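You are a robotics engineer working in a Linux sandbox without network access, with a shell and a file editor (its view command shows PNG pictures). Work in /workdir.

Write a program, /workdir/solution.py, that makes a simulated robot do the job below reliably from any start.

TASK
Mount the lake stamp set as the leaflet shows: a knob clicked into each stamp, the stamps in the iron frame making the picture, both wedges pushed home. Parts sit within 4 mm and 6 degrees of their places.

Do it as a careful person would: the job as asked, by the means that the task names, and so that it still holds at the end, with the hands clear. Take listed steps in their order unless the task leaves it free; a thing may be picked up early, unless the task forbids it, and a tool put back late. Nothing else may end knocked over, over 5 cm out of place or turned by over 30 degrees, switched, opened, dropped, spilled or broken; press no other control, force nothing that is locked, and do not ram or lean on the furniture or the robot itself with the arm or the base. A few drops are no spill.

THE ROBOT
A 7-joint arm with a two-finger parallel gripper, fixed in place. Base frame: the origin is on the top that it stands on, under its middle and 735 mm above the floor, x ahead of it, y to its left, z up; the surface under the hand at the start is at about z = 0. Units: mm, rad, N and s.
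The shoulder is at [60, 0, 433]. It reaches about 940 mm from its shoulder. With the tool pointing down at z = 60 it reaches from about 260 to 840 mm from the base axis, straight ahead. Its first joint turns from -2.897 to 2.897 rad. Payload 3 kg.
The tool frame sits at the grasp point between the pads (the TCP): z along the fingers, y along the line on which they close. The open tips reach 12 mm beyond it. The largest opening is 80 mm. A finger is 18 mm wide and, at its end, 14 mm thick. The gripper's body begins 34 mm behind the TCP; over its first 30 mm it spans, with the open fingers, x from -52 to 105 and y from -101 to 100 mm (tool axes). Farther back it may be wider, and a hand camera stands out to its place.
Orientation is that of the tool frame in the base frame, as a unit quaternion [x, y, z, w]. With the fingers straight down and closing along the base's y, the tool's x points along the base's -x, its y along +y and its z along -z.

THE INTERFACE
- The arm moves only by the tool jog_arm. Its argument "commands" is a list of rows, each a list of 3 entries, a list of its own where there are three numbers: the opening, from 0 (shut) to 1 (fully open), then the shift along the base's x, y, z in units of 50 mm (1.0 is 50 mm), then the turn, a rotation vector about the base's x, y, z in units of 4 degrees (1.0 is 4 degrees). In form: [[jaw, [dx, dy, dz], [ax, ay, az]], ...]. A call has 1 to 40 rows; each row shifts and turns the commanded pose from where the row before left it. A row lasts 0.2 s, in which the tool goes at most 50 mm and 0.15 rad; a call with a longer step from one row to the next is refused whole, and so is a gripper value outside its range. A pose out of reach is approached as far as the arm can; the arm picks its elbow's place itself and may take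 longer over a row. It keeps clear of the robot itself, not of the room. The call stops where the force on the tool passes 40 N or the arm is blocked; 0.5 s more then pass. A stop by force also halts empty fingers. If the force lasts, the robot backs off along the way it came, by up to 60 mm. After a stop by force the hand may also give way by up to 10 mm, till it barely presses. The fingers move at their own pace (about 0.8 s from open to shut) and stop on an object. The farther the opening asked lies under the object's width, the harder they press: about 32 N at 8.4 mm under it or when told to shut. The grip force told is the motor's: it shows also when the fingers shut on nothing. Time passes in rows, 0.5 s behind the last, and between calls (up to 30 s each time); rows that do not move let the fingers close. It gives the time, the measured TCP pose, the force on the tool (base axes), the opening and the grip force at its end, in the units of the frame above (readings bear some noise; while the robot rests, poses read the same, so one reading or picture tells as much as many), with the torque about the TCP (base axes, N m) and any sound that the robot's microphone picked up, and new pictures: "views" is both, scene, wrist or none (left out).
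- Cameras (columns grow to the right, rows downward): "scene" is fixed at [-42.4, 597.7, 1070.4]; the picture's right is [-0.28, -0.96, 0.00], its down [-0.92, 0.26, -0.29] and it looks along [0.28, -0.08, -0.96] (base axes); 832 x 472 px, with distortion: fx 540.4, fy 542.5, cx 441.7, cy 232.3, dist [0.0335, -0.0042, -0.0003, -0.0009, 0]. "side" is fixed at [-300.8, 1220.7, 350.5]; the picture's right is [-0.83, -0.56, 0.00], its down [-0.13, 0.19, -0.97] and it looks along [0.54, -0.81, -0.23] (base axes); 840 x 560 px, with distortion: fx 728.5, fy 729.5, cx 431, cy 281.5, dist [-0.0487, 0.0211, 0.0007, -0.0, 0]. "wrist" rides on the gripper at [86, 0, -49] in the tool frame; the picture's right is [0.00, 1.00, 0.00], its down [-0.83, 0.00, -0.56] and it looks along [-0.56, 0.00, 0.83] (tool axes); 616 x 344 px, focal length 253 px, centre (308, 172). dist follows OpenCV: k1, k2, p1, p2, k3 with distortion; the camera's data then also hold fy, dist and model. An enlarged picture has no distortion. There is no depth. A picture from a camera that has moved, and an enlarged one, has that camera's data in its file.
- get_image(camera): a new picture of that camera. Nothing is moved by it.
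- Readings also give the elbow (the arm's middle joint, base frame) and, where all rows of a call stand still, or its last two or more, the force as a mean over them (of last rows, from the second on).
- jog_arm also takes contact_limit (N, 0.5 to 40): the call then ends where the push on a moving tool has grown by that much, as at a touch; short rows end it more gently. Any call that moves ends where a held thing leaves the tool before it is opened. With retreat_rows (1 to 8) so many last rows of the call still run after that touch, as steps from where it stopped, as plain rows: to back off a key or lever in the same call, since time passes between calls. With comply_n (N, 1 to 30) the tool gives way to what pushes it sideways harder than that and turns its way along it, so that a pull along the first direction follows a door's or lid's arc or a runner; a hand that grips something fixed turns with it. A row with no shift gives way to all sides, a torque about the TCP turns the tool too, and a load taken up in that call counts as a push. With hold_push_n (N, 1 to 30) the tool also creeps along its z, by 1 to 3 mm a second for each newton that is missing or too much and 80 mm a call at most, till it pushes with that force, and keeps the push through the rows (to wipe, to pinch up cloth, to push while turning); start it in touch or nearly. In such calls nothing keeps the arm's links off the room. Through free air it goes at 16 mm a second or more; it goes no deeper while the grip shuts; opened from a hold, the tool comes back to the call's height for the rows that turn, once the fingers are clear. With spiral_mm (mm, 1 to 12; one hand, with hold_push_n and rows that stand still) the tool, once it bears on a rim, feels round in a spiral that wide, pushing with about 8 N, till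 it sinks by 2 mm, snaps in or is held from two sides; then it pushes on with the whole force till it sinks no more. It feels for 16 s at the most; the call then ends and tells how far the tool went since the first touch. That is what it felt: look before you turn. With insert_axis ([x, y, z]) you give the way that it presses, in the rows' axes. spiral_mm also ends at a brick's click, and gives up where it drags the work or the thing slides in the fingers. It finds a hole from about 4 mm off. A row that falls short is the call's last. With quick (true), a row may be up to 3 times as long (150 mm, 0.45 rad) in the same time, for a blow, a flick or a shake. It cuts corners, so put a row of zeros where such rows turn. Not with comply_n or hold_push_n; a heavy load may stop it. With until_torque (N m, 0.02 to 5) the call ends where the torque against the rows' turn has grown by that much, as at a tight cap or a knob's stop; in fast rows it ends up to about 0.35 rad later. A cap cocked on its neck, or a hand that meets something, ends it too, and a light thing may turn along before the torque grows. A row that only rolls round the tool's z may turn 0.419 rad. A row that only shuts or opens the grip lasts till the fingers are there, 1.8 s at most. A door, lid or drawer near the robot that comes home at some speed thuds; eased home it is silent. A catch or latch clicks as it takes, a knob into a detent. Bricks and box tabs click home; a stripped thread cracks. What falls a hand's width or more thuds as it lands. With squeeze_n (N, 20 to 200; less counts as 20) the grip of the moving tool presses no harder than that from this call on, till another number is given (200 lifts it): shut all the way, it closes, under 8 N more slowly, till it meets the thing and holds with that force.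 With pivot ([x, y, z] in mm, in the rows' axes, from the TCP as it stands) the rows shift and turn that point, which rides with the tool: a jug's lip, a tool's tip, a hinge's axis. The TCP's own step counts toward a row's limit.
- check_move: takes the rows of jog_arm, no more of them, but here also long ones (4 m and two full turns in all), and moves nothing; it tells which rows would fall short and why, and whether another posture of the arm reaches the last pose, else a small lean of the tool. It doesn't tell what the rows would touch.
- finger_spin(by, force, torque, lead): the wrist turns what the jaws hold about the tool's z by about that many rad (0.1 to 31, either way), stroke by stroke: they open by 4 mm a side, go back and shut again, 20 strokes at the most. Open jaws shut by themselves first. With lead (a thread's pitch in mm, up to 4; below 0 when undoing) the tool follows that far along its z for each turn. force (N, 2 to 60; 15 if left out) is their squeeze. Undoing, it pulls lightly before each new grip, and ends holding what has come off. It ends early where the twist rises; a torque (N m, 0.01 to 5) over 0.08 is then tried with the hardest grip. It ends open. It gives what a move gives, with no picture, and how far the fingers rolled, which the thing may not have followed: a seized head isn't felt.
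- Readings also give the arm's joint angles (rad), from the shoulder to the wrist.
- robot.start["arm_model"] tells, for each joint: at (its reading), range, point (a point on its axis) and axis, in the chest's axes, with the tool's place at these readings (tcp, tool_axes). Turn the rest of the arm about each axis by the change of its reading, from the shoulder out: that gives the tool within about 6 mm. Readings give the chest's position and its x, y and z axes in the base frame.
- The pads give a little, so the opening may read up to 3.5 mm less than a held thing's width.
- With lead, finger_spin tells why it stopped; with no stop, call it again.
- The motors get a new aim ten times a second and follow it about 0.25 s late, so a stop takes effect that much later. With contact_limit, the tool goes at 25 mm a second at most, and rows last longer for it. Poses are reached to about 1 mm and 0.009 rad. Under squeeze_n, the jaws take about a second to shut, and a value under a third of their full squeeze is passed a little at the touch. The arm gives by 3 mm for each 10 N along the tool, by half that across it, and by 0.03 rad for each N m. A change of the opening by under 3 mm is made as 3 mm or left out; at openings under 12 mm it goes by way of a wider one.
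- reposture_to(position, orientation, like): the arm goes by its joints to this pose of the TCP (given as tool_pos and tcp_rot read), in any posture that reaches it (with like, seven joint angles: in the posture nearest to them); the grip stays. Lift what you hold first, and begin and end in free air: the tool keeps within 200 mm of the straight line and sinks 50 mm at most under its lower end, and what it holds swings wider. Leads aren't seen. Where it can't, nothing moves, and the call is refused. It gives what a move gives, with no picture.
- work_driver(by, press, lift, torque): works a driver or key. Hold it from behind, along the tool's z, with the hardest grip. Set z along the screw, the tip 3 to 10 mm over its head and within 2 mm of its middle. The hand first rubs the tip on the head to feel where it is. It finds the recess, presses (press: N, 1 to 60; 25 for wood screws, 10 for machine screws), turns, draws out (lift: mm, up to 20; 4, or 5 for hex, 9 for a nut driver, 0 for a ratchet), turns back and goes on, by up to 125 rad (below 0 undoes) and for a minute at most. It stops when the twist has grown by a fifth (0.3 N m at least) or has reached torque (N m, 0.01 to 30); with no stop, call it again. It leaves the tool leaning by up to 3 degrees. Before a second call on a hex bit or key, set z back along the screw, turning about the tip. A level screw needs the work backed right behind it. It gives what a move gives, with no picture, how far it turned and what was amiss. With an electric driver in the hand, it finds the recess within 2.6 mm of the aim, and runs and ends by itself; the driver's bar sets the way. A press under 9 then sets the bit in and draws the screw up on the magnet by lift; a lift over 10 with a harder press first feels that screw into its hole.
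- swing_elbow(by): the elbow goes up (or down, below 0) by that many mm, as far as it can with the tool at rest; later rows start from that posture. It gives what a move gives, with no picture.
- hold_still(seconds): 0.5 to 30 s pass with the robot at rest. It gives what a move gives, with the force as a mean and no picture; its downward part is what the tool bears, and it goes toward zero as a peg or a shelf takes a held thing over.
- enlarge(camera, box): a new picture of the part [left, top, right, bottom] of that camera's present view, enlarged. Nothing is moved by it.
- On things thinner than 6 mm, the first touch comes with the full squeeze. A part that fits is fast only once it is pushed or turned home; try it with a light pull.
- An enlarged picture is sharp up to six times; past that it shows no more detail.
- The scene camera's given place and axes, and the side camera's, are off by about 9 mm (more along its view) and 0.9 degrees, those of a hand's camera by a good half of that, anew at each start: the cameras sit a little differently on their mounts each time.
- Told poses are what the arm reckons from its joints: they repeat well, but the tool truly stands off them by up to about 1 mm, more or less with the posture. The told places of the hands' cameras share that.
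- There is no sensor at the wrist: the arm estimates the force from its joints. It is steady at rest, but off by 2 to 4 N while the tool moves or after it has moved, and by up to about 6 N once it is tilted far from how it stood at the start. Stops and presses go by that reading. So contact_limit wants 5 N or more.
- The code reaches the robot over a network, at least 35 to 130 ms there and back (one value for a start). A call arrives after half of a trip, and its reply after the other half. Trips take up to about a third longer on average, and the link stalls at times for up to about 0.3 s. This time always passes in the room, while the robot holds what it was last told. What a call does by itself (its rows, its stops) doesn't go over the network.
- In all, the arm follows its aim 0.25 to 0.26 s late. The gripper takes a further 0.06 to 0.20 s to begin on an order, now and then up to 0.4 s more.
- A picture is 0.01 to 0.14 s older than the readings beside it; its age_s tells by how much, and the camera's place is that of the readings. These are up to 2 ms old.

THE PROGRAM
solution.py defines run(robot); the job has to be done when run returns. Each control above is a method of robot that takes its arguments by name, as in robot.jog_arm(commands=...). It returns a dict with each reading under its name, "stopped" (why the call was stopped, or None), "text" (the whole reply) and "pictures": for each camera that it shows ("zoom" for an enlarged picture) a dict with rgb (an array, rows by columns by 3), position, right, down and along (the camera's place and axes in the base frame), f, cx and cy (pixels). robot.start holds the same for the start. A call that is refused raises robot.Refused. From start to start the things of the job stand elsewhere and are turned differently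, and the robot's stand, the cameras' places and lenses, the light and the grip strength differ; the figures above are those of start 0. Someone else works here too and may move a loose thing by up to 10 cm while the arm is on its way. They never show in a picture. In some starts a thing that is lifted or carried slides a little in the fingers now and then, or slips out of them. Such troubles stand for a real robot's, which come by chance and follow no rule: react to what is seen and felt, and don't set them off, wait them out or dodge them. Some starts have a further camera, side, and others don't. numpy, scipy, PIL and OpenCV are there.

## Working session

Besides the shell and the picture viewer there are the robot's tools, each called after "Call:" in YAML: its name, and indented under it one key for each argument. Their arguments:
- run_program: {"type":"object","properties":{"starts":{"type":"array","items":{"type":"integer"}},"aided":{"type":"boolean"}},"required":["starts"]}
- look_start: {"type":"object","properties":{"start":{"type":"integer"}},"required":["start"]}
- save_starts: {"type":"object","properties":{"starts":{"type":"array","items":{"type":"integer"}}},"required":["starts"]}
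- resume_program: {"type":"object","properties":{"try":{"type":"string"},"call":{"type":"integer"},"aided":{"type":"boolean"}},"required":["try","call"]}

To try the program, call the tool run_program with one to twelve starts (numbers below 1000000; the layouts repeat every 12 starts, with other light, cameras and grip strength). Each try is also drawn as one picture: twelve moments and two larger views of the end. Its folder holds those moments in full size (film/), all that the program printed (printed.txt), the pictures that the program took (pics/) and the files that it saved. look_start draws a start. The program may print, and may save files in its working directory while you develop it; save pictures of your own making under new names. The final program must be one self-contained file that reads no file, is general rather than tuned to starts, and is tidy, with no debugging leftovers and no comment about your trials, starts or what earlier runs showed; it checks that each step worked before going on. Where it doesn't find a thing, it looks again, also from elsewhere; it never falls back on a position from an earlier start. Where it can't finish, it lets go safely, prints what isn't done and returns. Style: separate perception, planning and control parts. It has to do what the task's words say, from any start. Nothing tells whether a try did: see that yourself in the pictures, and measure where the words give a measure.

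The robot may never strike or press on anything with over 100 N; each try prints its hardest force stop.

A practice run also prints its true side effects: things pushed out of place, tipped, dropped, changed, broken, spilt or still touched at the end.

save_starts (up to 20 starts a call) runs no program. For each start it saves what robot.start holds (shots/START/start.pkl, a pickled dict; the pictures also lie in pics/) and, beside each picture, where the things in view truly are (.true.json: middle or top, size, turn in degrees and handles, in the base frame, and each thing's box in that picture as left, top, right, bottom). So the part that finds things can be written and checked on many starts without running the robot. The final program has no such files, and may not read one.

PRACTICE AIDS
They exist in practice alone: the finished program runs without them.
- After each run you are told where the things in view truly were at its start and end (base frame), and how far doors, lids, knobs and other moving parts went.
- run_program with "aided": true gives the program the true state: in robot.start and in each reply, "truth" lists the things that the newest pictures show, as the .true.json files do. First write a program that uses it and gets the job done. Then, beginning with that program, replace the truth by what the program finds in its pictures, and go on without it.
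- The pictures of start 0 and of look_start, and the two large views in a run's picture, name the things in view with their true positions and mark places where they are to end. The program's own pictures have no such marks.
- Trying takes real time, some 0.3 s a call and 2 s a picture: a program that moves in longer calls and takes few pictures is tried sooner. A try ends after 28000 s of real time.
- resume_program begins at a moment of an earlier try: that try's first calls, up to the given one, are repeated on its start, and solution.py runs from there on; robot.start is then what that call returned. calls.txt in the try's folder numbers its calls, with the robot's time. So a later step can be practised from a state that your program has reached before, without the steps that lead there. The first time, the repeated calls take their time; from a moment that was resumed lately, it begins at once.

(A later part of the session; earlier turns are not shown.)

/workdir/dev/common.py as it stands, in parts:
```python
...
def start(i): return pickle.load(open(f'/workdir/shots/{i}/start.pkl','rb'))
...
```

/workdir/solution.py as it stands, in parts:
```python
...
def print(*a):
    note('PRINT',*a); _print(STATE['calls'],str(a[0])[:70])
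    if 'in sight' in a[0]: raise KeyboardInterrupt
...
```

Call:
run_program:
  starts: [0,1,15,16]
  aided: true

```text
start 0: the program ran to its end; ended at 276 s after 253 calls; force stops 0; side effects: none; picture: runs/017_start0/film.png
truly, at the start (base frame, mm): treetop stamp middle [364.0, 776.0, 15.0], turned 49.0 degrees; cloud stamp middle [166.0, 756.0, 16.0], turned -42.0 degrees; bird stamp middle [185.0, 150.0, 16.0], turned 180.0 degrees; trunk stamp middle [312.0, 258.0, 16.0], turned -32.0 degrees; hillside stamp middle [112.0, 424.0, 13.0], turned -103.0 degrees; peak stamp middle [264.0, 780.0, 14.0], turned -95.0 degrees; ripple stamp middle [270.0, 160.0, 16.0], turned 180.0 degrees; shore stamp middle [80.0, 325.0, 10.0], turned -97.0 degrees; bay stamp middle [274.0, 712.0, 16.0], turned -104.0 degrees; short wedge middle [433.0, 215.0, 39.0], turned -90.0 degrees; long wedge middle [183.0, 430.0, 39.0], turned -90.0 degrees; stamp knob middle [343.0, 605.0, 13.0], turned -81.0 degrees; stamp knob middle [411.0, 492.0, 13.0], turned 18.0 degrees; stamp knob middle [405.0, 645.0, 13.0], turned -1.0 degrees; stamp knob middle [446.0, 434.0, 13.0], turned -146.0 degrees; stamp knob middle [261.0, 646.0, 13.0], turned -157.0 degrees
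truly, at the end (base frame, mm): treetop stamp middle [364.0, 776.0, 15.0], turned 49.0 degrees; cloud stamp middle [166.0, 756.0, 16.0], turned -42.0 degrees; bird stamp middle [185.0, 150.0, 16.0], turned 180.0 degrees; trunk stamp middle [312.0, 258.0, 16.0], turned -32.0 degrees; hillside stamp middle [112.0, 424.0, 13.0], turned -103.0 degrees; peak stamp middle [264.0, 780.0, 14.0], turned -95.0 degrees; ripple stamp middle [270.0, 160.0, 16.0], turned 180.0 degrees; shore stamp middle [80.0, 325.0, 10.0], turned -97.0 degrees; bay stamp middle [274.0, 712.0, 16.0], turned -104.0 degrees; short wedge middle [433.0, 215.0, 39.0], turned -90.0 degrees; long wedge middle [183.0, 430.0, 39.0], turned -90.0 degrees; stamp knob middle [343.0, 605.0, 13.0], turned -81.0 degrees; stamp knob middle [411.0, 492.0, 13.0], turned 18.0 degrees; stamp knob middle [405.0, 645.0, 13.0], turned -1.0 degrees; stamp knob middle [446.0, 434.0, 13.0], turned -146.0 degrees; stamp knob middle [261.0, 646.0, 13.0], turned -157.0 degrees
161 treetop stamp: the camera cannot be brought there
173 treetop stamp: the camera cannot be brought there
185 treetop stamp: the camera cannot be brought there
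197 treetop stamp: the camera cannot be brought there
209 treetop stamp: the camera cannot be brought there
221 treetop stamp: the camera cannot be brought there
233 treetop stamp: the camera cannot be brought there
245 treetop stamp: the camera cannot be brought there
246 clearing the hand: the arm has stayed 177 mm short
247 clearing the hand: the arm has stayed 58 mm short
248 clearing the hand: the arm has stayed 57 mm short
249 clearing the hand: the arm has stayed 57 mm short
250 clearing the hand: the arm has stayed 57 mm short
251 clearing the hand: the arm has stayed 57 mm short
252 clearing the hand: the arm has stayed 57 mm short
253 clearing the hand: the arm has stayed 57 mm short
253 Not done: treetop stamp, cloud stamp, bird stamp, treetop knob, cloud

start 1: the program ran to its end; ended at 1308 s after 759 calls; force stops 0; side effects: none; picture: runs/017_start1/film.png
truly, at the start (base frame, mm): treetop stamp middle [430.0, 483.0, 16.0], turned 144.0 degrees; cloud stamp middle [124.0, 682.0, 13.0], turned -172.0 degrees; bird stamp middle [185.0, 150.0, 16.0], turned -180.0 degrees; trunk stamp middle [296.0, 241.0, 16.0], turned 150.0 degrees; hillside stamp middle [136.0, 590.0, 16.0], turned -101.0 degrees; peak stamp middle [325.0, 654.0, 16.0], turned 78.0 degrees; ripple stamp middle [270.0, 160.0, 16.0], turned -180.0 degrees; shore stamp middle [144.0, 272.0, 16.0], turned 93.0 degrees; bay stamp middle [348.0, 573.0, 16.0], turned 29.0 degrees; short wedge middle [433.0, 215.0, 39.0], turned -90.0 degrees; long wedge middle [183.0, 430.0, 39.0], turned -90.0 degrees; stamp knob middle [395.0, 690.0, 13.0], turned -60.0 degrees; stamp knob middle [314.0, 704.0, 13.0], turned -146.0 degrees; stamp knob middle [276.0,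 569.0, 13.0], turned 18.0 degrees; stamp knob middle [353.0, 771.0, 12.0], turned 3.0 degrees; stamp knob middle [402.0, 626.0, 13.0], turned 120.0 degrees
truly, at the end (base frame, mm): treetop stamp middle [349.0, 479.0, 21.0], turned -90.0 degrees; cloud stamp middle [350.0, 426.0, 21.0], turned -91.0 degrees; bird stamp middle [349.0, 378.0, 21.0], turned -89.0 degrees; trunk stamp middle [307.0, 489.0, 21.0], turned -90.0 degrees; hillside stamp middle [308.0, 428.0, 21.0], turned -90.0 degrees; peak stamp middle [308.0, 373.0, 21.0], turned -90.0 degrees; ripple stamp middle [266.0, 492.0, 21.0], turned -90.0 degrees; shore stamp middle [262.0, 385.0, 39.0], turned -54.0 degrees; bay stamp middle [350.0, 572.0, 16.0], turned 29.0 degrees; short wedge middle [433.0, 213.0, 39.0], turned -90.0 degrees; long wedge middle [184.0, 430.0, 39.0], turned -90.0 degrees; stamp knob middle [404.0, 684.0, 13.0], turned -42.0 degrees; stamp knob middle [307.0, 489.0, 42.0], turned -150.0 degrees; stamp knob middle [349.0, 378.0, 42.0], turned -163.0 degrees; stamp knob middle [308.0, 428.0, 42.0], turned -116.0 degrees; stamp knob middle [308.0, 373.0, 42.0], turned -106.0 degrees
470 hillside knob: stopped in row 7: the held thing left the tool
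525 peak knob: the fingers have missed the knob
631 shore stamp: stopped in row 19: the held thing left the tool
759 shore stamp: no shore stamp is in sight

start 15: the program ran to its end; ended at 1019 s after 612 calls; force stops 0; side effects: none; picture: runs/017_start15/film.png
truly, at the start (base frame, mm): treetop stamp middle [294.0, 716.0, 16.0], turned -8.0 degrees; cloud stamp middle [174.0, 775.0, 15.0], turned -12.0 degrees; bird stamp middle [185.0, 150.0, 16.0], turned -180.0 degrees; trunk stamp middle [270.0, 260.0, 16.0], turned -82.0 degrees; hillside stamp middle [118.0, 453.0, 13.0], turned 83.0 degrees; peak stamp middle [265.0, 615.0, 16.0], turned -176.0 degrees; ripple stamp middle [270.0, 160.0, 16.0], turned -180.0 degrees; shore stamp middle [46.0, 247.0, 10.0], turned 73.0 degrees; bay stamp middle [435.0, 481.0, 16.0], turned -103.0 degrees; short wedge middle [433.0, 215.0, 39.0], turned -90.0 degrees; long wedge middle [183.0, 430.0, 39.0], turned -90.0 degrees; stamp knob middle [456.0, 581.0, 13.0], turned -47.0 degrees; stamp knob middle [361.0, 747.0, 13.0], turned 161.0 degrees; stamp knob middle [342.0, 549.0, 13.0], turned 10.0 degrees; stamp knob middle [401.0, 640.0, 13.0], turned -62.0 degrees; stamp knob middle [342.0, 595.0, 13.0], turned -168.0 degrees
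truly, at the end (base frame, mm): treetop stamp middle [349.0, 484.0, 21.0], turned -90.0 degrees; cloud stamp middle [349.0, 428.0, 21.0], turned -90.0 degrees; bird stamp middle [349.0, 381.0, 21.0], turned -90.0 degrees; trunk stamp middle [308.0, 489.0, 21.0], turned -90.0 degrees; hillside stamp middle [307.0, 428.0, 21.0], turned -90.0 degrees; peak stamp middle [308.0, 374.0, 21.0], turned -89.0 degrees; ripple stamp middle [270.0, 160.0, 16.0], turned -180.0 degrees; shore stamp middle [46.0, 247.0, 10.0], turned 73.0 degrees; bay stamp middle [435.0, 481.0, 16.0], turned -103.0 degrees; short wedge middle [433.0, 215.0, 39.0], turned -90.0 degrees; long wedge middle [183.0, 430.0, 39.0], turned -90.0 degrees; stamp knob middle [456.0, 581.0, 13.0], turned -47.0 degrees; stamp knob middle [349.0, 484.0, 42.0], turned -152.0 degrees; stamp knob middle [430.0, 695.0, 29.0], turned -114.0 degrees; stamp knob middle [401.0, 640.0, 13.0], turned -62.0 degrees; stamp knob middle [308.0, 489.0, 42.0], turned -109.0 degrees
278 bird stamp: stopped in row 4: the held thing left the tool
587 hillside knob: the hand cannot get at the knob
601 hillside knob: the fingers have missed the knob
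611 hillside knob: the camera cannot be brought there
611 hillside knob: the camera cannot be brought there
611 hillside knob: the camera cannot be brought there
611 hillside knob: the camera cannot be brought there
611 hillside knob: the camera cannot be brought there
611 hillside knob: the camera cannot be brought there
612 Not done: hillside knob, peak knob, ripple stamp, shore stamp, bay sta

start 16: the program ran to its end; ended at 1370 s after 811 calls; force stops 0; side effects: none; picture: runs/017_start16/film.png
truly, at the start (base frame, mm): treetop stamp middle [215.0, 755.0, 16.0], turned -90.0 degrees; cloud stamp middle [69.0, 761.0, 13.0], turned 123.0 degrees; bird stamp middle [152.0, 279.0, 16.0], turned -16.0 degrees; trunk stamp middle [389.0, 147.0, 16.0], turned -103.0 degrees; hillside stamp middle [155.0, 634.0, 16.0], turned -86.0 degrees; peak stamp middle [300.0, 691.0, 16.0], turned 12.0 degrees; ripple stamp middle [220.0, 210.0, 16.0], turned -180.0 degrees; shore stamp middle [71.0, 298.0, 14.0], turned -54.0 degrees; bay stamp middle [275.0, 791.0, 16.0], turned -71.0 degrees; short wedge middle [383.0, 265.0, 39.0], turned -90.0 degrees; long wedge middle [133.0, 480.0, 39.0], turned -90.0 degrees; stamp knob middle [236.0, 692.0, 13.0], turned -100.0 degrees; stamp knob middle [261.0, 597.0, 13.0], turned 18.0 degrees; stamp knob middle [346.0, 752.0, 13.0], turned -85.0 degrees; stamp knob middle [365.0, 532.0, 13.0], turned -68.0 degrees; stamp knob middle [351.0, 708.0, 13.0], turned -49.0 degrees
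truly, at the end (base frame, mm): treetop stamp middle [298.0, 532.0, 21.0], turned -90.0 degrees; cloud stamp middle [296.0, 480.0, 21.0], turned -90.0 degrees; bird stamp middle [299.0, 431.0, 21.0], turned -89.0 degrees; trunk stamp middle [258.0, 539.0, 21.0], turned -90.0 degrees; hillside stamp middle [256.0, 479.0, 21.0], turned -90.0 degrees; peak stamp middle [256.0, 423.0, 21.0], turned -90.0 degrees; ripple stamp middle [220.0, 210.0, 16.0], turned -180.0 degrees; shore stamp middle [71.0, 298.0, 14.0], turned -54.0 degrees; bay stamp middle [275.0, 791.0, 16.0], turned -71.0 degrees; short wedge middle [383.0, 265.0, 39.0], turned -90.0 degrees; long wedge middle [133.0, 480.0, 39.0], turned -90.0 degrees; stamp knob middle [298.0, 532.0, 42.0], turned -137.0 degrees; stamp knob middle [296.0, 480.0, 42.0], turned 135.0 degrees; stamp knob middle [346.0, 752.0, 13.0], turned -85.0 degrees; stamp knob middle [135.0, 624.0, 27.0], turned 158.0 degrees; stamp knob middle [351.0, 708.0, 13.0], turned -49.0 degrees
474 trunk knob: the knob has not clicked into the trunk stamp
540 trunk knob: no good grasp of the knob is found
594 trunk knob: no good grasp of the knob is found
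648 trunk knob: no good grasp of the knob is found
702 trunk knob: no good grasp of the knob is found
756 trunk knob: no good grasp of the knob is found
760 trunk knob: the knob is not where it was
810 trunk knob: the knob is not where it was
811 Not done: trunk knob, hillside knob, peak knob, ripple stamp, shore st
```

```bash
cd /workdir && echo S0; grep -v "fit inspect" runs/017_start0/notes.txt | sed -n '12,30p' | cut -c1-150; tail -3 runs/017_start0/calls.txt; for s in 1 15 16; do echo S$s; grep "SLIDE" runs/017_start$s/notes.txt | sed -E 's/.*check_held//; s/at \[[^]]*\] //' | cut -c1-130 | awk '{print}' | head -40; done
```

```text
S0
 149  219.0 raise_elbow
 152  220.3 change_posture 
 153  224.2 raise_elbow
 156  225.1 change_posture 
 159  226.0 raise_elbow
 160  227.1 change_posture 
 161  227.9 PRINT treetop stamp: the camera cannot be brought there
 161  227.9 free_hand
 161  227.9 raise_elbow
 162  229.0 change_posture 
 165  229.8 raise_elbow
 168  230.8 change_posture 
 171  231.8 raise_elbow
 172  232.8 change_posture 
 173  233.7 PRINT treetop stamp: the camera cannot be brought there
 173  233.7 free_hand
 173  233.7 raise_elbow
 174  234.7 change_posture 
 177  235.5 raise_elbow
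251 274.1 s jog_arm
252 274.9 s jog_arm
253 275.6 s jog_arm
S1
 treetop m0.78 tilt 0.7 moved [-0.   1.2 -0.6] 0.6 err [-0.5  2.  -0.7] tt 0 SLIDE [-0.5  0.8  0.1] #21
 cloud m0.79 tilt 0.4 moved [ 0.  -0.   0.1] 0.4 err [-0.   1.4 -0. ] tt 1 SLIDE [-0.   1.5  0.1] #24
 bird m0.83 tilt 0.5 moved [-0.  -0.1  0.1] 0.4 err [0.5 0.6 0.4] tt 1 SLIDE [-0.5 -0.7 -0.3] #29
 knob m0.77 tilt 0.7 moved [-0.3 -0.2 -1.7] 0.8 err [-0.2 -0.1 -0.2] tt 4 SLIDE [-0.1 -0.1 -1.5] #42
 knob m0.80 tilt 2.0 moved [ 0.6  0.5 -1.5] 1.2 err [ 0.3 -0.1 -0.1] tt 1 SLIDE [-0.4 -0.5 -1.4] #44
 trunk m0.98 tilt 1.3 moved [ 0.6  0.  -1.9] 0.9 err [0.8 0.2 0.7] tt 1 SLIDE [ 0.2 -0.2 -2.6] #47
 hillside m0.88 tilt 0.3 moved [-0.3 -0.   0.4] 0.2 err [ 0.7 -0.2  0.6] tt 1 SLIDE [-0.2 -1.  -0.2] #50
 peak m0.81 tilt 0.1 moved [-0.8  0.   0.6] 0.1 err [-0.6  0.4  0.4] tt 0 SLIDE [ 0.4 -0.2  0.2] #53
 knob m0.89 tilt 0.3 moved [ 0.1  0.2 -2. ] 0.3 err [ 1.  -0.  -2.4] tt 2 SLIDE [-0.2 -0.9  0.4] #56
 knob m0.60 tilt 2.3 moved [ 0.5  0.2 -1.4] 1.6 err [-0.  -0.1 -0.7] tt 1 SLIDE [-0.1 -0.7 -0.7] #58
 knob m0.80 tilt 1.0 moved [ 0.4 -0.  -0.5] 0.9 err [1.1 0.1 0.2] tt 1 SLIDE [ 0.2 -0.7 -0.7] #63
 knob m0.83 tilt 0.7 moved [-0.4 -0.  -1.3] 1.0 err [-0.7  0.4 -0.8] tt 1 SLIDE [ 0.5 -0.2 -0.5] #65
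 knob m0.88 tilt 0.3 moved [-0.1  0.1  0.4] 0.2 err [0.3 0.3 0.1] tt 1 SLIDE [ 0.3 -0.2  0.3] #70
 knob m0.84 tilt 0.8 moved [-0.5 -0.  -1.3] 1.0 err [ 0.1  0.2 -1.3] tt 1 SLIDE [-0.2 -0.6 -0. ] #72
 ripple m0.89 tilt 0.3 moved [-0.1  0.   0.5] 0.1 err [-0.8  0.4 -0.1] tt 0 SLIDE [0.4 0.7 0.6] #77
S15
 treetop m0.55 tilt 1.2 moved [-0.4 -0.1  0. ] 1.3 err [-0.3 -0.2  0.4] tt 1 SLIDE [ 0.2  0.  -0.4] #22
 cloud m0.73 tilt 0.5 moved [-0.   0.2 -0.2] 0.8 err [-0.2  0.9 -0.9] tt 2 SLIDE [-0.2  0.7  0.7] #27
 bird m0.82 tilt 1.5 moved [-0.   0.2 -0.5] 1.4 err [-0.3  0.6  0. ] tt 3 SLIDE [-0.3  0.5 -0.5] #34
 knob m0.90 tilt 0.1 moved [-0.2 -0.  -1.2] 0.2 err [ 0.3 -0.7 -2.2] tt 3 SLIDE [-0.6 -0.6  1. ] #37
 knob m0.74 tilt 0.6 moved [ 0.5 -0.  -0.8] 1.3 err [-0.8  0.2 -1.2] tt 1 SLIDE [ 0.5 -1.3  0.4] #39
 trunk m0.96 tilt 0.2 moved [-0.2  0.  -0. ] 0.1 err [0.1 0.4 0.6] tt 0 SLIDE [ 0.4 -0.3 -0.6] #58
 hillside m0.77 tilt 0.7 moved [1.  0.1 0.4] 0.5 err [0.5 0.2 0.1] tt 0 SLIDE [-0.2 -0.6  0.3] #61
 peak m0.83 tilt 0.9 moved [-0.9  0.  -0. ] 0.6 err [-1.8  0.3 -0.8] tt 1 SLIDE [0.3 0.9 0.8] #64
 knob m0.75 tilt 1.4 moved [ 0.   0.3 -0.2] 1.0 err [0.2 0.5 0.5] tt 1 SLIDE [ 0.1  0.2 -0.7] #69
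 knob m0.77 tilt 1.1 moved [ 0.7  0.5 -1.3] 1.5 err [-0.   0.7 -1. ] tt 2 SLIDE [ 0.1 -0.7 -0.3] #71
 knob m0.81 tilt 0.9 moved [0.3 0.1 0. ] 0.8 err [ 0.5  1.3 -0.4] tt 5 SLIDE [-0.6  1.1  0.4] #74
S16
 treetop m0.90 tilt 1.0 moved [ 0.1 -0.2  0.4] 0.8 err [-0.3 -0.2  0.3] tt 1 SLIDE [-0.   0.3  0.1] #21
 cloud m0.84 tilt 1.7 moved [0.  0.6 0.5] 1.6 err [0.4 1.2 0.6] tt 2 SLIDE [-0.4 -0.6 -0.1] #24
 bird m0.79 tilt 0.7 moved [-2.6  0.1 -0.6] 0.6 err [-3.1  0.4 -1.1] tt 1 SLIDE [0.3 0.5 0.5] #27
 knob m0.86 tilt 0.5 moved [-0.2 -0.1 -4.3] 0.3 err [ 1.4  0.2 -5.2] tt 1 SLIDE [ 0.6 -1.5  0.9] #30
 knob m0.60 tilt 2.1 moved [ 0.3  0.7 -3.1] 1.9 err [-0.5  1.  -3. ] tt 0 SLIDE [-0.7 -0.6 -0.1] #32
 knob m0.68 tilt 0.5 moved [-0.4  0.1 -0.6] 0.7 err [-0.5  0.7 -1.1] tt 4 SLIDE [0.3 0.5 0.4] #35
 knob m0.58 tilt 4.0 moved [ 0.5  0.5 -2.6] 1.9 err [-0.7  0.8 -3.7] tt 2 SLIDE [-0.7 -1.1  1.1] #37
 trunk m0.97 tilt 0.9 moved [ 0.6 -0.1  0. ] 0.6 err [ 0.3 -0.6  0.4] tt 0 SLIDE [-0.5  0.3 -0.4] #45
 hillside m0.73 tilt 0.5 moved [ 0.4  0.  -0.2] 0.2 err [ 0.5 -0.1 -0.3] tt 1 SLIDE [0.1 0.1 0.1] #48
 peak m0.63 tilt 0.3 moved [ 1.7  0.  -1.3] 0.2 err [ 1.4 -0.  -1.3] tt 1 SLIDE [ 0.  -0.3 -0. ] #51
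 knob m0.85 tilt 0.1 moved [ 0.1  0.  -0.5] 0.5 err [ 0.5  0.4 -2.1] tt 1 SLIDE [ 0.2 -0.4  1.6] #56
 knob m0.70 tilt 1.4 moved [-0.2  0.5 -1.4] 1.4 err [-0.9  2.2 -2.3] tt 0 SLIDE [0.2 1.8 0.9] #58
```

View /workdir/runs/017_start0/film.png

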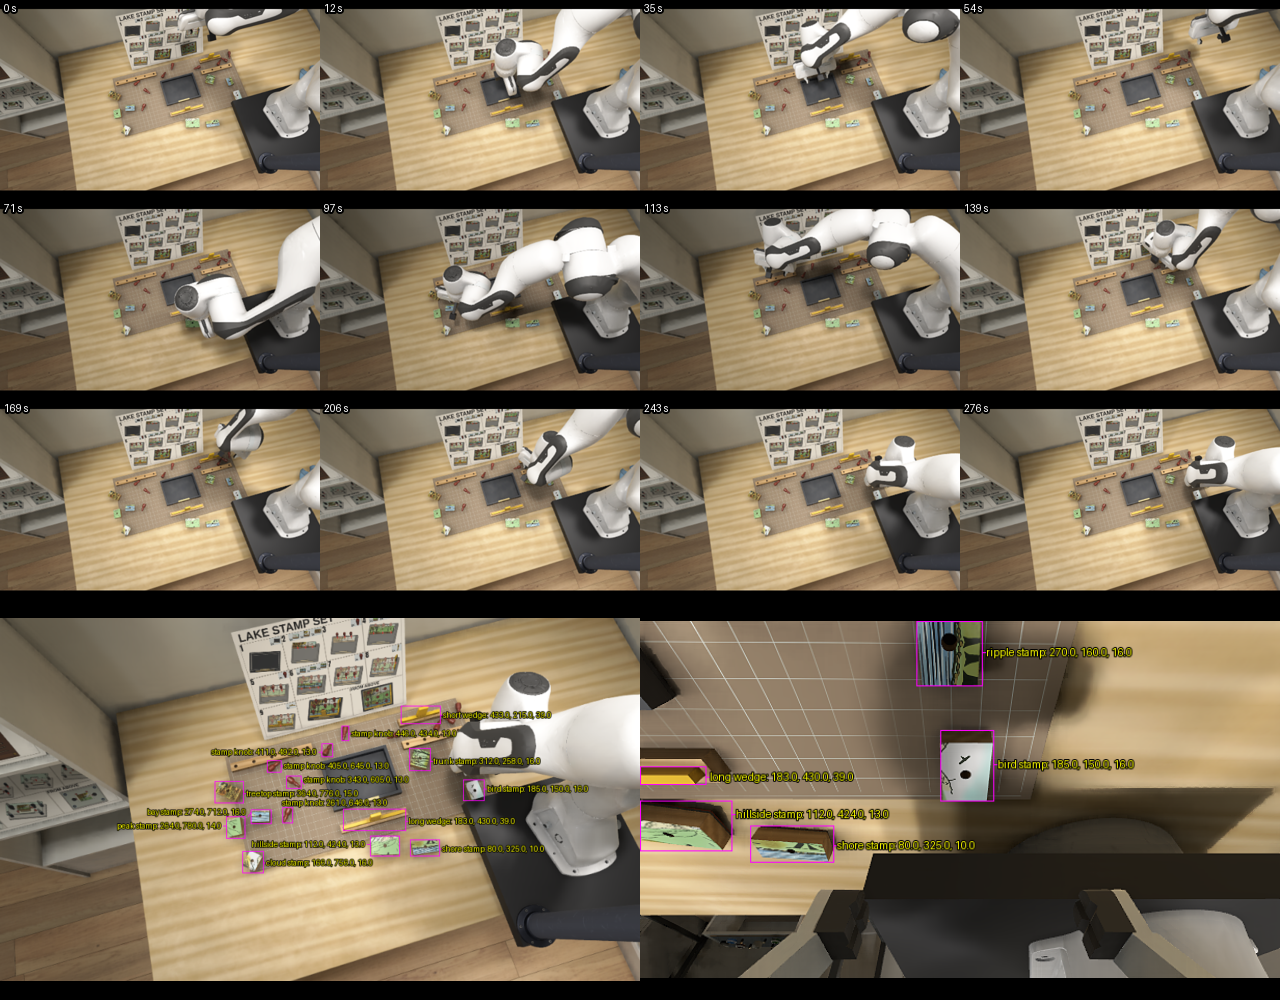

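```bash
cd /workdir && sed -n '138,162p' runs/017_start0/calls.txt | awk '{printf "%s:%s ",$1,$4}'; cat > dev/e6.py <<'E'
def run(robot):
    Z=[0,0,0]; s=robot.start
    r=robot.jog_arm(commands=[[1,Z,Z]]); print(r['tool_pos'],r['tcp_rot'],r['joint angles'],r['elbow'])
    for d in ([0,0,1],[1,0,0],[0,1,0],[1,1,1]):
        print(d,robot.check_move(commands=[[1,d,Z]]*3)[:420])
E
cp dev/e6.py solution.py; python3 -c "
import pickle;print(pickle.load(open('/workdir/shots/0/start.pkl','rb'))['arm_model']['range'])"
```

```text
138:enlarge 139:check_move 140:jog_arm 141:enlarge 142:check_move 143:jog_arm 144:enlarge 145:check_move 146:jog_arm 147:enlarge 148:check_move 149:check_move 150:swing_elbow 151:check_move 152:check_move 153:jog_arm 154:swing_elbow 155:check_move 156:check_move 157:jog_arm 158:check_move 159:check_move 160:swing_elbow 161:jog_arm 162:swing_elbow [[-2.86234, 2.86234], [-1.72788, 1.72788], [-2.86234, 2.86234], [0.10472, 3.03687], [-2.86234, 2.86234], [-0.57596, 3.12414], [-3.64774, 2.07694]]
```

Call:
resume_program:
  try: "017_start0"
  call: 146
  aided: true

```text
start 0: the program crashed; ended at 220 s after 2 calls; force stops 0; side effects: none; picture: runs/018_start0/film.png
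truly, at the start (base frame, mm): treetop stamp middle [364.0, 776.0, 15.0], turned 49.0 degrees; cloud stamp middle [166.0, 756.0, 16.0], turned -42.0 degrees; bird stamp middle [185.0, 150.0, 16.0], turned 180.0 degrees; trunk stamp middle [312.0, 258.0, 16.0], turned -32.0 degrees; hillside stamp middle [112.0, 424.0, 13.0], turned -103.0 degrees; peak stamp middle [264.0, 780.0, 14.0], turned -95.0 degrees; ripple stamp middle [270.0, 160.0, 16.0], turned 180.0 degrees; shore stamp middle [80.0, 325.0, 10.0], turned -97.0 degrees; bay stamp middle [274.0, 712.0, 16.0], turned -104.0 degrees; short wedge middle [433.0, 215.0, 39.0], turned -90.0 degrees; long wedge middle [183.0, 430.0, 39.0], turned -90.0 degrees; stamp knob middle [343.0, 605.0, 13.0], turned -81.0 degrees; stamp knob middle [411.0, 492.0, 13.0], turned 18.0 degrees; stamp knob middle [405.0, 645.0, 13.0], turned -1.0 degrees; stamp knob middle [446.0, 434.0, 13.0], turned -146.0 degrees; stamp knob middle [261.0, 646.0, 13.0], turned -157.0 degrees
truly, at the end (base frame, mm): treetop stamp middle [364.0, 776.0, 15.0], turned 49.0 degrees; cloud stamp middle [166.0, 756.0, 16.0], turned -42.0 degrees; bird stamp middle [185.0, 150.0, 16.0], turned 180.0 degrees; trunk stamp middle [312.0, 258.0, 16.0], turned -32.0 degrees; hillside stamp middle [112.0, 424.0, 13.0], turned -103.0 degrees; peak stamp middle [264.0, 780.0, 14.0], turned -95.0 degrees; ripple stamp middle [270.0, 160.0, 16.0], turned 180.0 degrees; shore stamp middle [80.0, 325.0, 10.0], turned -97.0 degrees; bay stamp middle [274.0, 712.0, 16.0], turned -104.0 degrees; short wedge middle [433.0, 215.0, 39.0], turned -90.0 degrees; long wedge middle [183.0, 430.0, 39.0], turned -90.0 degrees; stamp knob middle [343.0, 605.0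, 13.0], turned -81.0 degrees; stamp knob middle [411.0, 492.0, 13.0], turned 18.0 degrees; stamp knob middle [405.0, 645.0, 13.0], turned -1.0 degrees; stamp knob middle [446.0, 434.0, 13.0], turned -146.0 degrees; stamp knob middle [261.0, 646.0, 13.0], turned -157.0 degrees
[210.0, 150.1, 108.2] [0.996, 0.001, -0.084, 0.003] [0.312, 0.325, 0.637, 3.014, 1.096, -0.065, -3.302] [201.0, 96.6, 711.0]
Traceback (most recent call last):
  File "solution.py", line 5, in run
    print(d,robot.check_move(commands=[[1,d,Z]]*3)[:420])
            ~~~~~~~~~~~~~~~~~~~~~~~~~~~~~~~~~~~~~~^^^^^^
KeyError: slice(None, 420, None)
```

```bash
cd /workdir && cat > dev/e6.py <<'E'
def run(robot):
    Z=[0,0,0]; s=robot.start
    for d in ([0,0,1],[1,0,0],[0,1,0],[.5,.5,.5]):
        r=robot.check_move(commands=[[1,d,Z]]*3); print(d,list(r),r['text'][:500])
    try: r=robot.reposture_to(position=[330,240,300],orientation=[0,1,0,0],like=[0.6,0,0,2.4,0,0.7,0.6]); print(r['text'][:300])
    except robot.Refused as e: print(e)
E
cp dev/e6.py solution.py
```

```text
(no output)
```

Call:
resume_program:
  try: "017_start0"
  call: 146
  aided: true

```text
start 0: the program ran to its end; ended at 225 s after 5 calls; force stops 0; side effects: none; picture: runs/019_start0/film.png
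truly, at the start (base frame, mm): treetop stamp middle [364.0, 776.0, 15.0], turned 49.0 degrees; cloud stamp middle [166.0, 756.0, 16.0], turned -42.0 degrees; bird stamp middle [185.0, 150.0, 16.0], turned 180.0 degrees; trunk stamp middle [312.0, 258.0, 16.0], turned -32.0 degrees; hillside stamp middle [112.0, 424.0, 13.0], turned -103.0 degrees; peak stamp middle [264.0, 780.0, 14.0], turned -95.0 degrees; ripple stamp middle [270.0, 160.0, 16.0], turned 180.0 degrees; shore stamp middle [80.0, 325.0, 10.0], turned -97.0 degrees; bay stamp middle [274.0, 712.0, 16.0], turned -104.0 degrees; short wedge middle [433.0, 215.0, 39.0], turned -90.0 degrees; long wedge middle [183.0, 430.0, 39.0], turned -90.0 degrees; stamp knob middle [343.0, 605.0, 13.0], turned -81.0 degrees; stamp knob middle [411.0, 492.0, 13.0], turned 18.0 degrees; stamp knob middle [405.0, 645.0, 13.0], turned -1.0 degrees; stamp knob middle [446.0, 434.0, 13.0], turned -146.0 degrees; stamp knob middle [261.0, 646.0, 13.0], turned -157.0 degrees
truly, at the end (base frame, mm): treetop stamp middle [364.0, 776.0, 15.0], turned 49.0 degrees; cloud stamp middle [166.0, 756.0, 16.0], turned -42.0 degrees; bird stamp middle [185.0, 150.0, 16.0], turned 180.0 degrees; trunk stamp middle [312.0, 258.0, 16.0], turned -32.0 degrees; hillside stamp middle [112.0, 424.0, 13.0], turned -103.0 degrees; peak stamp middle [264.0, 780.0, 14.0], turned -95.0 degrees; ripple stamp middle [270.0, 160.0, 16.0], turned 180.0 degrees; shore stamp middle [80.0, 325.0, 10.0], turned -97.0 degrees; bay stamp middle [274.0, 712.0, 16.0], turned -104.0 degrees; short wedge middle [433.0, 215.0, 39.0], turned -90.0 degrees; long wedge middle [183.0, 430.0, 39.0], turned -90.0 degrees; stamp knob middle [343.0, 605.0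, 13.0], turned -81.0 degrees; stamp knob middle [411.0, 492.0, 13.0], turned 18.0 degrees; stamp knob middle [405.0, 645.0, 13.0], turned -1.0 degrees; stamp knob middle [446.0, 434.0, 13.0], turned -146.0 degrees; stamp knob middle [261.0, 646.0, 13.0], turned -157.0 degrees
[0, 0, 1] ['stopped', 'text', 'would fall short', 'truth', 'pictures'] would fall short: row 1, 2, 3 (row 1: the arm would meet the robot's body; short by 15.0 mm and 0.0 rad; no clear posture reaches the last pose from here; it does with the tool turned by [0.262, 0.0, -0.052] rad about the base axes)
[1, 0, 0] ['stopped', 'text', 'every row is in reach', 'truth', 'pictures'] every row is in reach
[0, 1, 0] ['stopped', 'text', 'every row is in reach', 'truth', 'pictures'] every row is in reach
[0.5, 0.5, 0.5] ['stopped', 'text', 'every row is in reach', 'truth', 'pictures'] every row is in reach
t: 225.2
tool_pos: [329.8, 240.2, 300.2]
tcp_rot: [-0.003, 1.0, 0.0, 0.0]
ft_force: [0.9, 0.0, -0.8]
wrist_torque: [0.02, 0.06, 0.05]
gripper_width: 80.0
finger_force: 0.0
joint angles: [0.337, -0.372, 0.429, 2.813, 0.243, 0.684, 0.548]
elbow: [5.9, 17.9, 755.1]
chest position: [0.0, 0.1, 433.1]
che
```

```bash
cd /workdir && f(){ sed -n "/$2/,/$3/p" runs/017_start$1/notes.txt | grep -v "feel  $\|overview  $\|press$" | sed -E 's/^ *([0-9]+) +[0-9.]+ /\1 /; s/  +/ /g' | cut -c1-150 | head -$4; echo ----; }; f 15 "===== treetop knob" "===== trunk stamp" 48; f 15 "===== hillside knob" "XXX" 40
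```

```text
309 ===== treetop knob
309 grip knob cost 1.4 open 31.0 tilt 15
313 fit check knob m0.84 at [-317.5 55.4 12.3] tilt 79.0 moved [-0. 0.1 -0.3] 0.5 err [-0.7 0.5 0.3] tt 81 #36
314 feel -> 1.1 f [ 2.4 -1. 0.6] w 30.6
316 stand_knob 
319 fit check_held knob m0.90 at [-215.3 124.6 82.8] tilt 0.1 moved [-0.2 -0. -1.2] 0.2 err [ 0.3 -0.7 -2.2] tt 3 SLIDE [-0.6 -0.6 1. ] #37
320 feel -> 1.4 f [ 4. -3.7 2.7] w 15.6
322 grip knob cost 0.8 open 31.0 tilt 0
327 fit check knob m0.87 at [-215.3 124.1 28.2] tilt 0.2 moved [-0.9 0.3 -0.3] 1.5 err [-1.2 0.3 0.2] tt 0 #38
328 feel -> 0.6 f [-0.3 1.4 -0.3] w 30.8
330 click_knob treetop
333 fit check_held knob m0.74 at [-52.1 44.6 94.8] tilt 0.6 moved [ 0.5 -0. -0.8] 1.3 err [-0.8 0.2 -1.2] tt 1 SLIDE [ 0.5 -1.3 0.4] #39
334 fit check treetop m0.96 at [-52.9 43.9 20.3] tilt 0.8 moved [-0. -0.2 0.1] 0.2 err [-0.6 0. 0.2] tt 0 #40
335 feel -> 0.7 f [-0.7 0.7 1.1] w 16.0
340 ! jog_arm None heard snap f [-2.8, -5.3, 16.4] w 16.0 at [-53.7 44. 57. ]
341 press -> True z 57.3 f [ 0.4 -3.8 2.1]
343 ===== cloud knob
343 relay knob
343 grip knob cost 1.5 open 30.9 tilt 0
347 fit check knob m0.81 at [147.6 152.1 12.8] tilt 75.5 moved [ 0.8 0.4 -0.8] 1.2 #41
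348 feel -> 0.3 f [ 0.8 -1. 0.3] w 31.2
350 lay_down 
352 feel 
353 feel -> 1.0 f [-0.1 0.9 1. ] w 15.6
361 fit inspect knob m0.87 at [-142.8 -119.3 11.9] tilt 78.3 moved [ 0.1 -2.2 -3.3] 5.2 #42
361 grip knob cost 1.7 open 31.0 tilt 30
366 fit check knob m0.89 at [-142.8 -119.1 11.8] tilt 78.4 moved [ 0.2 0.1 -0.2] 0.2 #43
367 feel -> 0.4 f [-0.8 0.8 1.6] w 30.8
369 stand_knob 
372 fit check_held knob m0.79 at [305.3 59.8 83. ] tilt 0.6 moved [-0.4 -0.1 -0.5] 0.7 #44
373 feel -> 0.4 f [0.7 0.6 2.3] w 15.6
375 grip knob cost 1.1 open 31.0 tilt 0
379 fit check knob m0.88 at [306. 61.3 28.3] tilt 0.1 moved [ 1.3 -1. -0.2] 0.5 #45
380 feel -> 0.3 f [ 0.8 -0.4 0.5] w 30.6
382 click_knob cloud
385 fit check_held knob m0.76 at [ 2.1 45.1 94.9] tilt 1.0 moved [ 0.6 0. -1.2] 1.4 #46
386 fit check cloud m0.97 at [ 1.9 43.7 20.4] tilt 0.7 moved [-0.6 -0.1 -0. ] 0.6 err [-0.8 0.2 0.4] tt 0 #47
387 ! jog_arm stopped in row 9: the force on the tool changed by heard None f [1.3, -1.5, 3.6] w 16.0 at [ 2.9 43.4 58.8]
387 feel -> 0.3 f [ 1.3 -1.5 3.6] w 16.0
391 ! jog_arm None heard snap f [0.8, -3.1, 15.4] w 16.0 at [ 2.1 43.7 57.3]
392 press -> True z 57.7 f [ 1.9 -1.2 3.5]
394 ===== bird knob
394 relay knob
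394 grip knob cost 3.0 open 33.4 tilt 15
398 fit check knob m0.88 at [325.5 152.9 11.6] tilt 81.0 moved [ 0.8 0. -0.3] 1.2 #48
399 feel -> 0.7 f [ 0.9 -0.6 1.7] w 33.2
401 lay_down 
403 feel 
----
574 ===== hillside knob
574 grip knob cost 2.3 open 31.0 tilt 45
578 fit check knob m0.89 at [-118.8 37.6 12.5] tilt 86.6 moved [-0.1 0.3 -0. ] 1.2 err [ 0.2 -0.1 0.5] tt 81 #73
579 feel -> 1.0 f [ 1.3 -1.6 -0.7] w 30.8
581 stand_knob 
584 fit check_held knob m0.81 at [-265.3 125.6 83.6] tilt 0.9 moved [0.3 0.1 0. ] 0.8 err [ 0.5 1.3 -0.4] tt 5 SLIDE [-0.6 1.1 0.4] #74
585 feel -> 0.5 f [ 0. -1.7 2.5] w 15.6
587 relay knob
587 SETBACK in relay the hand cannot get at the knob
587 PRINT hillside knob: the hand cannot get at the knob
587 free_hand
593 fit inspect knob m0.85 at [-265.2 125.5 27.7] tilt 0.4 moved [ 0.5 0.2 -0.8] 3.5 err [ 0.3 0.1 -0.4] tt 0 #75
593 relay knob
593 grip knob cost 6.3 open 51.0 tilt 0
597 fit check knob m0.74 at [266. 170.1 9.3] tilt 63.7 moved [ 0.7 0.4 -0.5] 4.2 #76
598 feel -> 0.7 f [-1.1 -0.1 0.9] w 50.8
601 SETBACK in grip the fingers have missed the knob
601 SETBACK in relay the fingers have missed the knob
601 PRINT hillside knob: the fingers have missed the knob
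601 free_hand
607 fit inspect knob m0.00 at [263.3 171.3 -0.5] tilt 31.0 moved [ 1.2 2.7 -9.8] 33.0 #77
611 PRINT hillside knob: the camera cannot be brought there
611 free_hand
611 PRINT hillside knob: the camera cannot be brought there
611 free_hand
611 PRINT hillside knob: the camera cannot be brought there
611 free_hand
611 PRINT hillside knob: the camera cannot be brought there
611 free_hand
611 PRINT hillside knob: the camera cannot be brought there
611 free_hand
611 PRINT hillside knob: the camera cannot be brought there
611 ===== clearing the hand
611 free_hand
612 PRINT Not done: hillside knob, peak knob, ripple stamp, shore stamp, bay stamp, ripple knob, shore knob, bay knob, short wedge, long wedge
612 final treetop [-0.6 0.7 -0.7] [-0.5 0.6 -0.2]
612 final cloud [ 1.3 0.5 -0.6] [-0. 0.7 0.2]
612 final bird [ 1.6 1.4 -0.4] [-0.2 -0.4 0. ]
612 final trunk [ 0.1 -0.3 -0.4] [-0.4 0.3 0.1]
612 final hillside [ 0.1 0.2 -0.5] [ 0.5 0.3 -0.1]
----
```

```bash
cd /workdir && f(){ sed -n "/$2/,/$3/p" runs/017_start$1/notes.txt | grep -v "feel  $\|overview  $\|press$" | sed -E 's/^ *([0-9]+) +[0-9.]+ /\1 /; s/  +/ /g' | cut -c1-150 | head -$4; echo ----; }; f 16 "===== trunk knob" "XX" 36;  f 1 "===== peak knob" "===== ripple" 16; f 1 "===== shore stamp" "XX" 14; grep -h "press ->\|! jog_arm None" runs/017_start{1,16}/notes.txt | cut -c1-90 | head -24
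```

```text
417 ===== trunk knob
417 relay knob
417 grip knob cost 1.9 open 31.0 tilt 15
421 fit check knob m0.88 at [-51.5 110.1 12.4] tilt 80.8 moved [-0.1 -0.3 -0.3] 0.9 err [-0.3 -0.4 0. ] tt 81 #53
422 feel -> 1.0 f [-1. 1.2 0.9] w 30.9
424 lay_down 
426 feel 
427 feel -> 0.4 f [-0.9 0.1 1.6] w 15.8
435 fit inspect knob m0.87 at [-145.3 5.2 12.4] tilt 80.8 moved [ 0.3 0.9 -1.6] 1.5 err [-0.1 0.5 0. ] tt 81 #54
435 grip knob cost 2.0 open 31.0 tilt 15
439 fit check knob m0.80 at [-145.9 5. 12. ] tilt 80.2 moved [-0.2 0.7 -0.4] 0.8 err [-0.3 1.2 -0.4] tt 81 #55
440 feel -> 0.4 f [-2.4 1. 1.8] w 30.8
442 stand_knob 
445 fit check_held knob m0.85 at [-215.3 124.7 83.2] tilt 0.1 moved [ 0.1 0. -0.5] 0.5 err [ 0.5 0.4 -2.1] tt 1 SLIDE [ 0.2 -0.4 1.6] #56
446 feel -> 0.8 f [-1.1 1.1 1.6] w 15.7
448 grip knob cost 0.8 open 31.0 tilt 0
452 fit check knob m0.82 at [-215.9 124.1 28.3] tilt 0.5 moved [-0.9 0.9 -0.2] 1.1 err [-1.2 0.9 -0.1] tt 0 #57
453 feel -> 1.4 f [-1.2 0.7 1.5] w 30.7
455 click_knob trunk
458 fit check_held knob m0.70 at [-60. 0.6 94.1] tilt 1.4 moved [-0.2 0.5 -1.4] 1.4 err [-0.9 2.2 -2.3] tt 0 SLIDE [0.2 1.8 0.9] #58
459 fit check trunk m0.92 at [-59.9 1. 20.3] tilt 0.2 moved [-0. -0.2 0. ] 0.1 err [-0.4 0.1 -0.1] tt 0 #59
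460 ! jog_arm stopped in row 8: the force on the tool changed by heard None f [-1.4, 0.2, 1.1] w 15.9 at [-59.5 0.5 66.1]
460 feel -> 7.4 f [-1.4 0.2 1.1] w 15.9
473 press -> False z 57.4 f [-0.9 -0.8 2.4]
474 SETBACK in click_knob the knob has not clicked into the trunk stamp
474 PRINT trunk knob: the knob has not clicked into the trunk stamp
474 free_hand
475 lay_down 
477 feel 
478 feel -> 0.7 f [0.4 0.6 1.9] w 15.9
486 fit inspect knob m0.00 at [-152.6 -69.2 5.8] tilt 13.7 moved [ 0.9 7.6 -21.3] 16.2 #60
486 relay knob
486 grip knob cost 2.6 open 30.9 tilt 30
490 fit check knob m0.68 at [-145.8 -35.3 25.3] tilt 177.6 moved [ 0.2 -0.2 -0.3] 4.4 err [-0.6 -0.9 -1.1] tt 180 #61
491 feel -> 0.7 f [-1. 0.8 1. ] w 31.0
493 lay_down 
----
516 ===== peak knob
516 relay knob
516 grip knob cost 4.8 open 40.3 tilt 20
521 fit check knob m0.91 at [-195.2 97.7 13.1] tilt 80.0 moved [ 0. -1. -0.1] 0.2 err [0.7 0.4 0.2] tt 81 #67
522 feel -> 0.7 f [ 0.5 -1.2 1.2] w 40.6
525 SETBACK in grip the fingers have missed the knob
525 SETBACK in relay the fingers have missed the knob
525 PRINT peak knob: the fingers have missed the knob
525 free_hand
531 fit inspect knob m0.89 at [-194.5 96.5 13.1] tilt 83.5 moved [-1.2 -0.7 0.1] 44.9 err [0.5 0.7 1.3] tt 82 #68
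531 grip knob cost 2.7 open 31.0 tilt 30
535 fit check knob m0.73 at [-194.7 96.7 12.7] tilt 83.5 moved [ 0.1 0.2 -0.5] 0.2 err [0.6 0.9 0.8] tt 82 #69
536 feel -> 0.7 f [ 0.6 -1.1 2.7] w 31.3
538 stand_knob 
541 fit check_held knob m0.88 at [-165.1 125.3 84. ] tilt 0.3 moved [-0.1 0.1 0.4] 0.2 err [0.3 0.3 0.1] tt 1 SLIDE [ 0.3 -0.2 0.3] #70
542 ! jog_arm stopped in row 8: the force on the tool changed by heard None f [0.0, 0.2, 2.1] w 15.5 at [-169.6 117.1 52.1]
----
603 ===== shore stamp
603 relay shore
603 grip shore cost 3.2 open 45.0 tilt 0
608 fit check shore m0.97 at [ 158.4 -161.1 14.9] tilt 0.2 moved [-0.2 -0.4 0. ] 0.3 err [-0.1 -0.3 0.1] tt 0 #79
609 feel -> 0.9 f [ 0. -2. 3.5] w 44.6
611 lay_down 
613 feel 
614 feel -> 0.5 f [0.8 0.1 1. ] w 30.1
622 fit inspect shore m0.94 at [173.3 -45.9 15. ] tilt 3.1 moved [-0.9 0.7 -1.5] 3.1 err [0.1 0.9 0.1] tt 0 #80
622 grip shore cost 1.2 open 80.0 tilt 3
626 fit check shore m0.92 at [172.8 -45.8 14.9] tilt 2.9 moved [ 0.2 0.5 -0. ] 0.4 err [0.2 1.4 0.1] tt 0 #81
627 feel -> 0.5 f [-0.4 -0.4 1.6] w 79.7
629 set_stamp 
631 ! jog_arm stopped in row 19: the held thing left the tool; t heard None f [2.3, -1.3, 1.0] w 56.7 at [ 33.5 -41. 114. ]
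----
 295  486.7   ! jog_arm None heard snap f [0.1, -2.0, 13.8] w 15.5 at [-51.3  42.9  59. ]
 296  487.7    press -> True z 59.4 f [ 2.  -0.8  3.2]
 330  554.3   ! jog_arm None heard snap f [0.4, -2.2, 14.0] w 15.8 at [ 2.4 43.2 57.6]
 331  555.3    press -> True z 58.1 f [ 1.5 -1.8  4.2]
 363  619.5   ! jog_arm None heard snap f [0.6, -2.9, 14.8] w 15.8 at [50.8 43.6 58. ]
 364  620.5    press -> True z 58.3 f [ 0.7 -0.9  3.9]
 457  780.0   ! jog_arm None heard snap f [-0.7, -3.7, 16.7] w 15.5 at [-59.2   0.7  57.9]
 458  781.1    press -> True z 58.3 f [ 1.4 -0.7  3.7]
 513  880.7   ! jog_arm None heard snap f [1.1, -2.7, 17.6] w 15.8 at [ 1.9  1.2 55.4]
 514  881.8    press -> True z 55.4 f [ 2.3 -1.3  6.1]
 561  970.8   ! jog_arm None heard snap f [1.1, -3.3, 14.9] w 15.8 at [57.1  3.6 57.2]
 562  971.8    press -> True z 57.3 f [ 1.3 -1.7  4.9]
 280  480.2   ! jog_arm None heard snap f [-0.3, -3.0, 14.9] w 15.9 at [-53.2  43.6  57. ]
 281  481.2    press -> True z 57.4 f [0.7 0.7 2.8]
 317  546.3   ! jog_arm None heard snap f [0.0, -0.4, 13.2] w 16.2 at [ 0.3 41.1 54.6]
 318  547.4    press -> True z 54.9 f [-1.5 -0.1  2.6]
 354  609.8   ! jog_arm None heard snap f [-1.3, -1.8, 14.3] w 15.9 at [48.5 43.8 53.4]
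 355  610.9    press -> True z 53.9 f [-1.5 -0.4  2.2]
 473  806.4    press -> False z 57.4 f [-0.9 -0.8  2.4]
```

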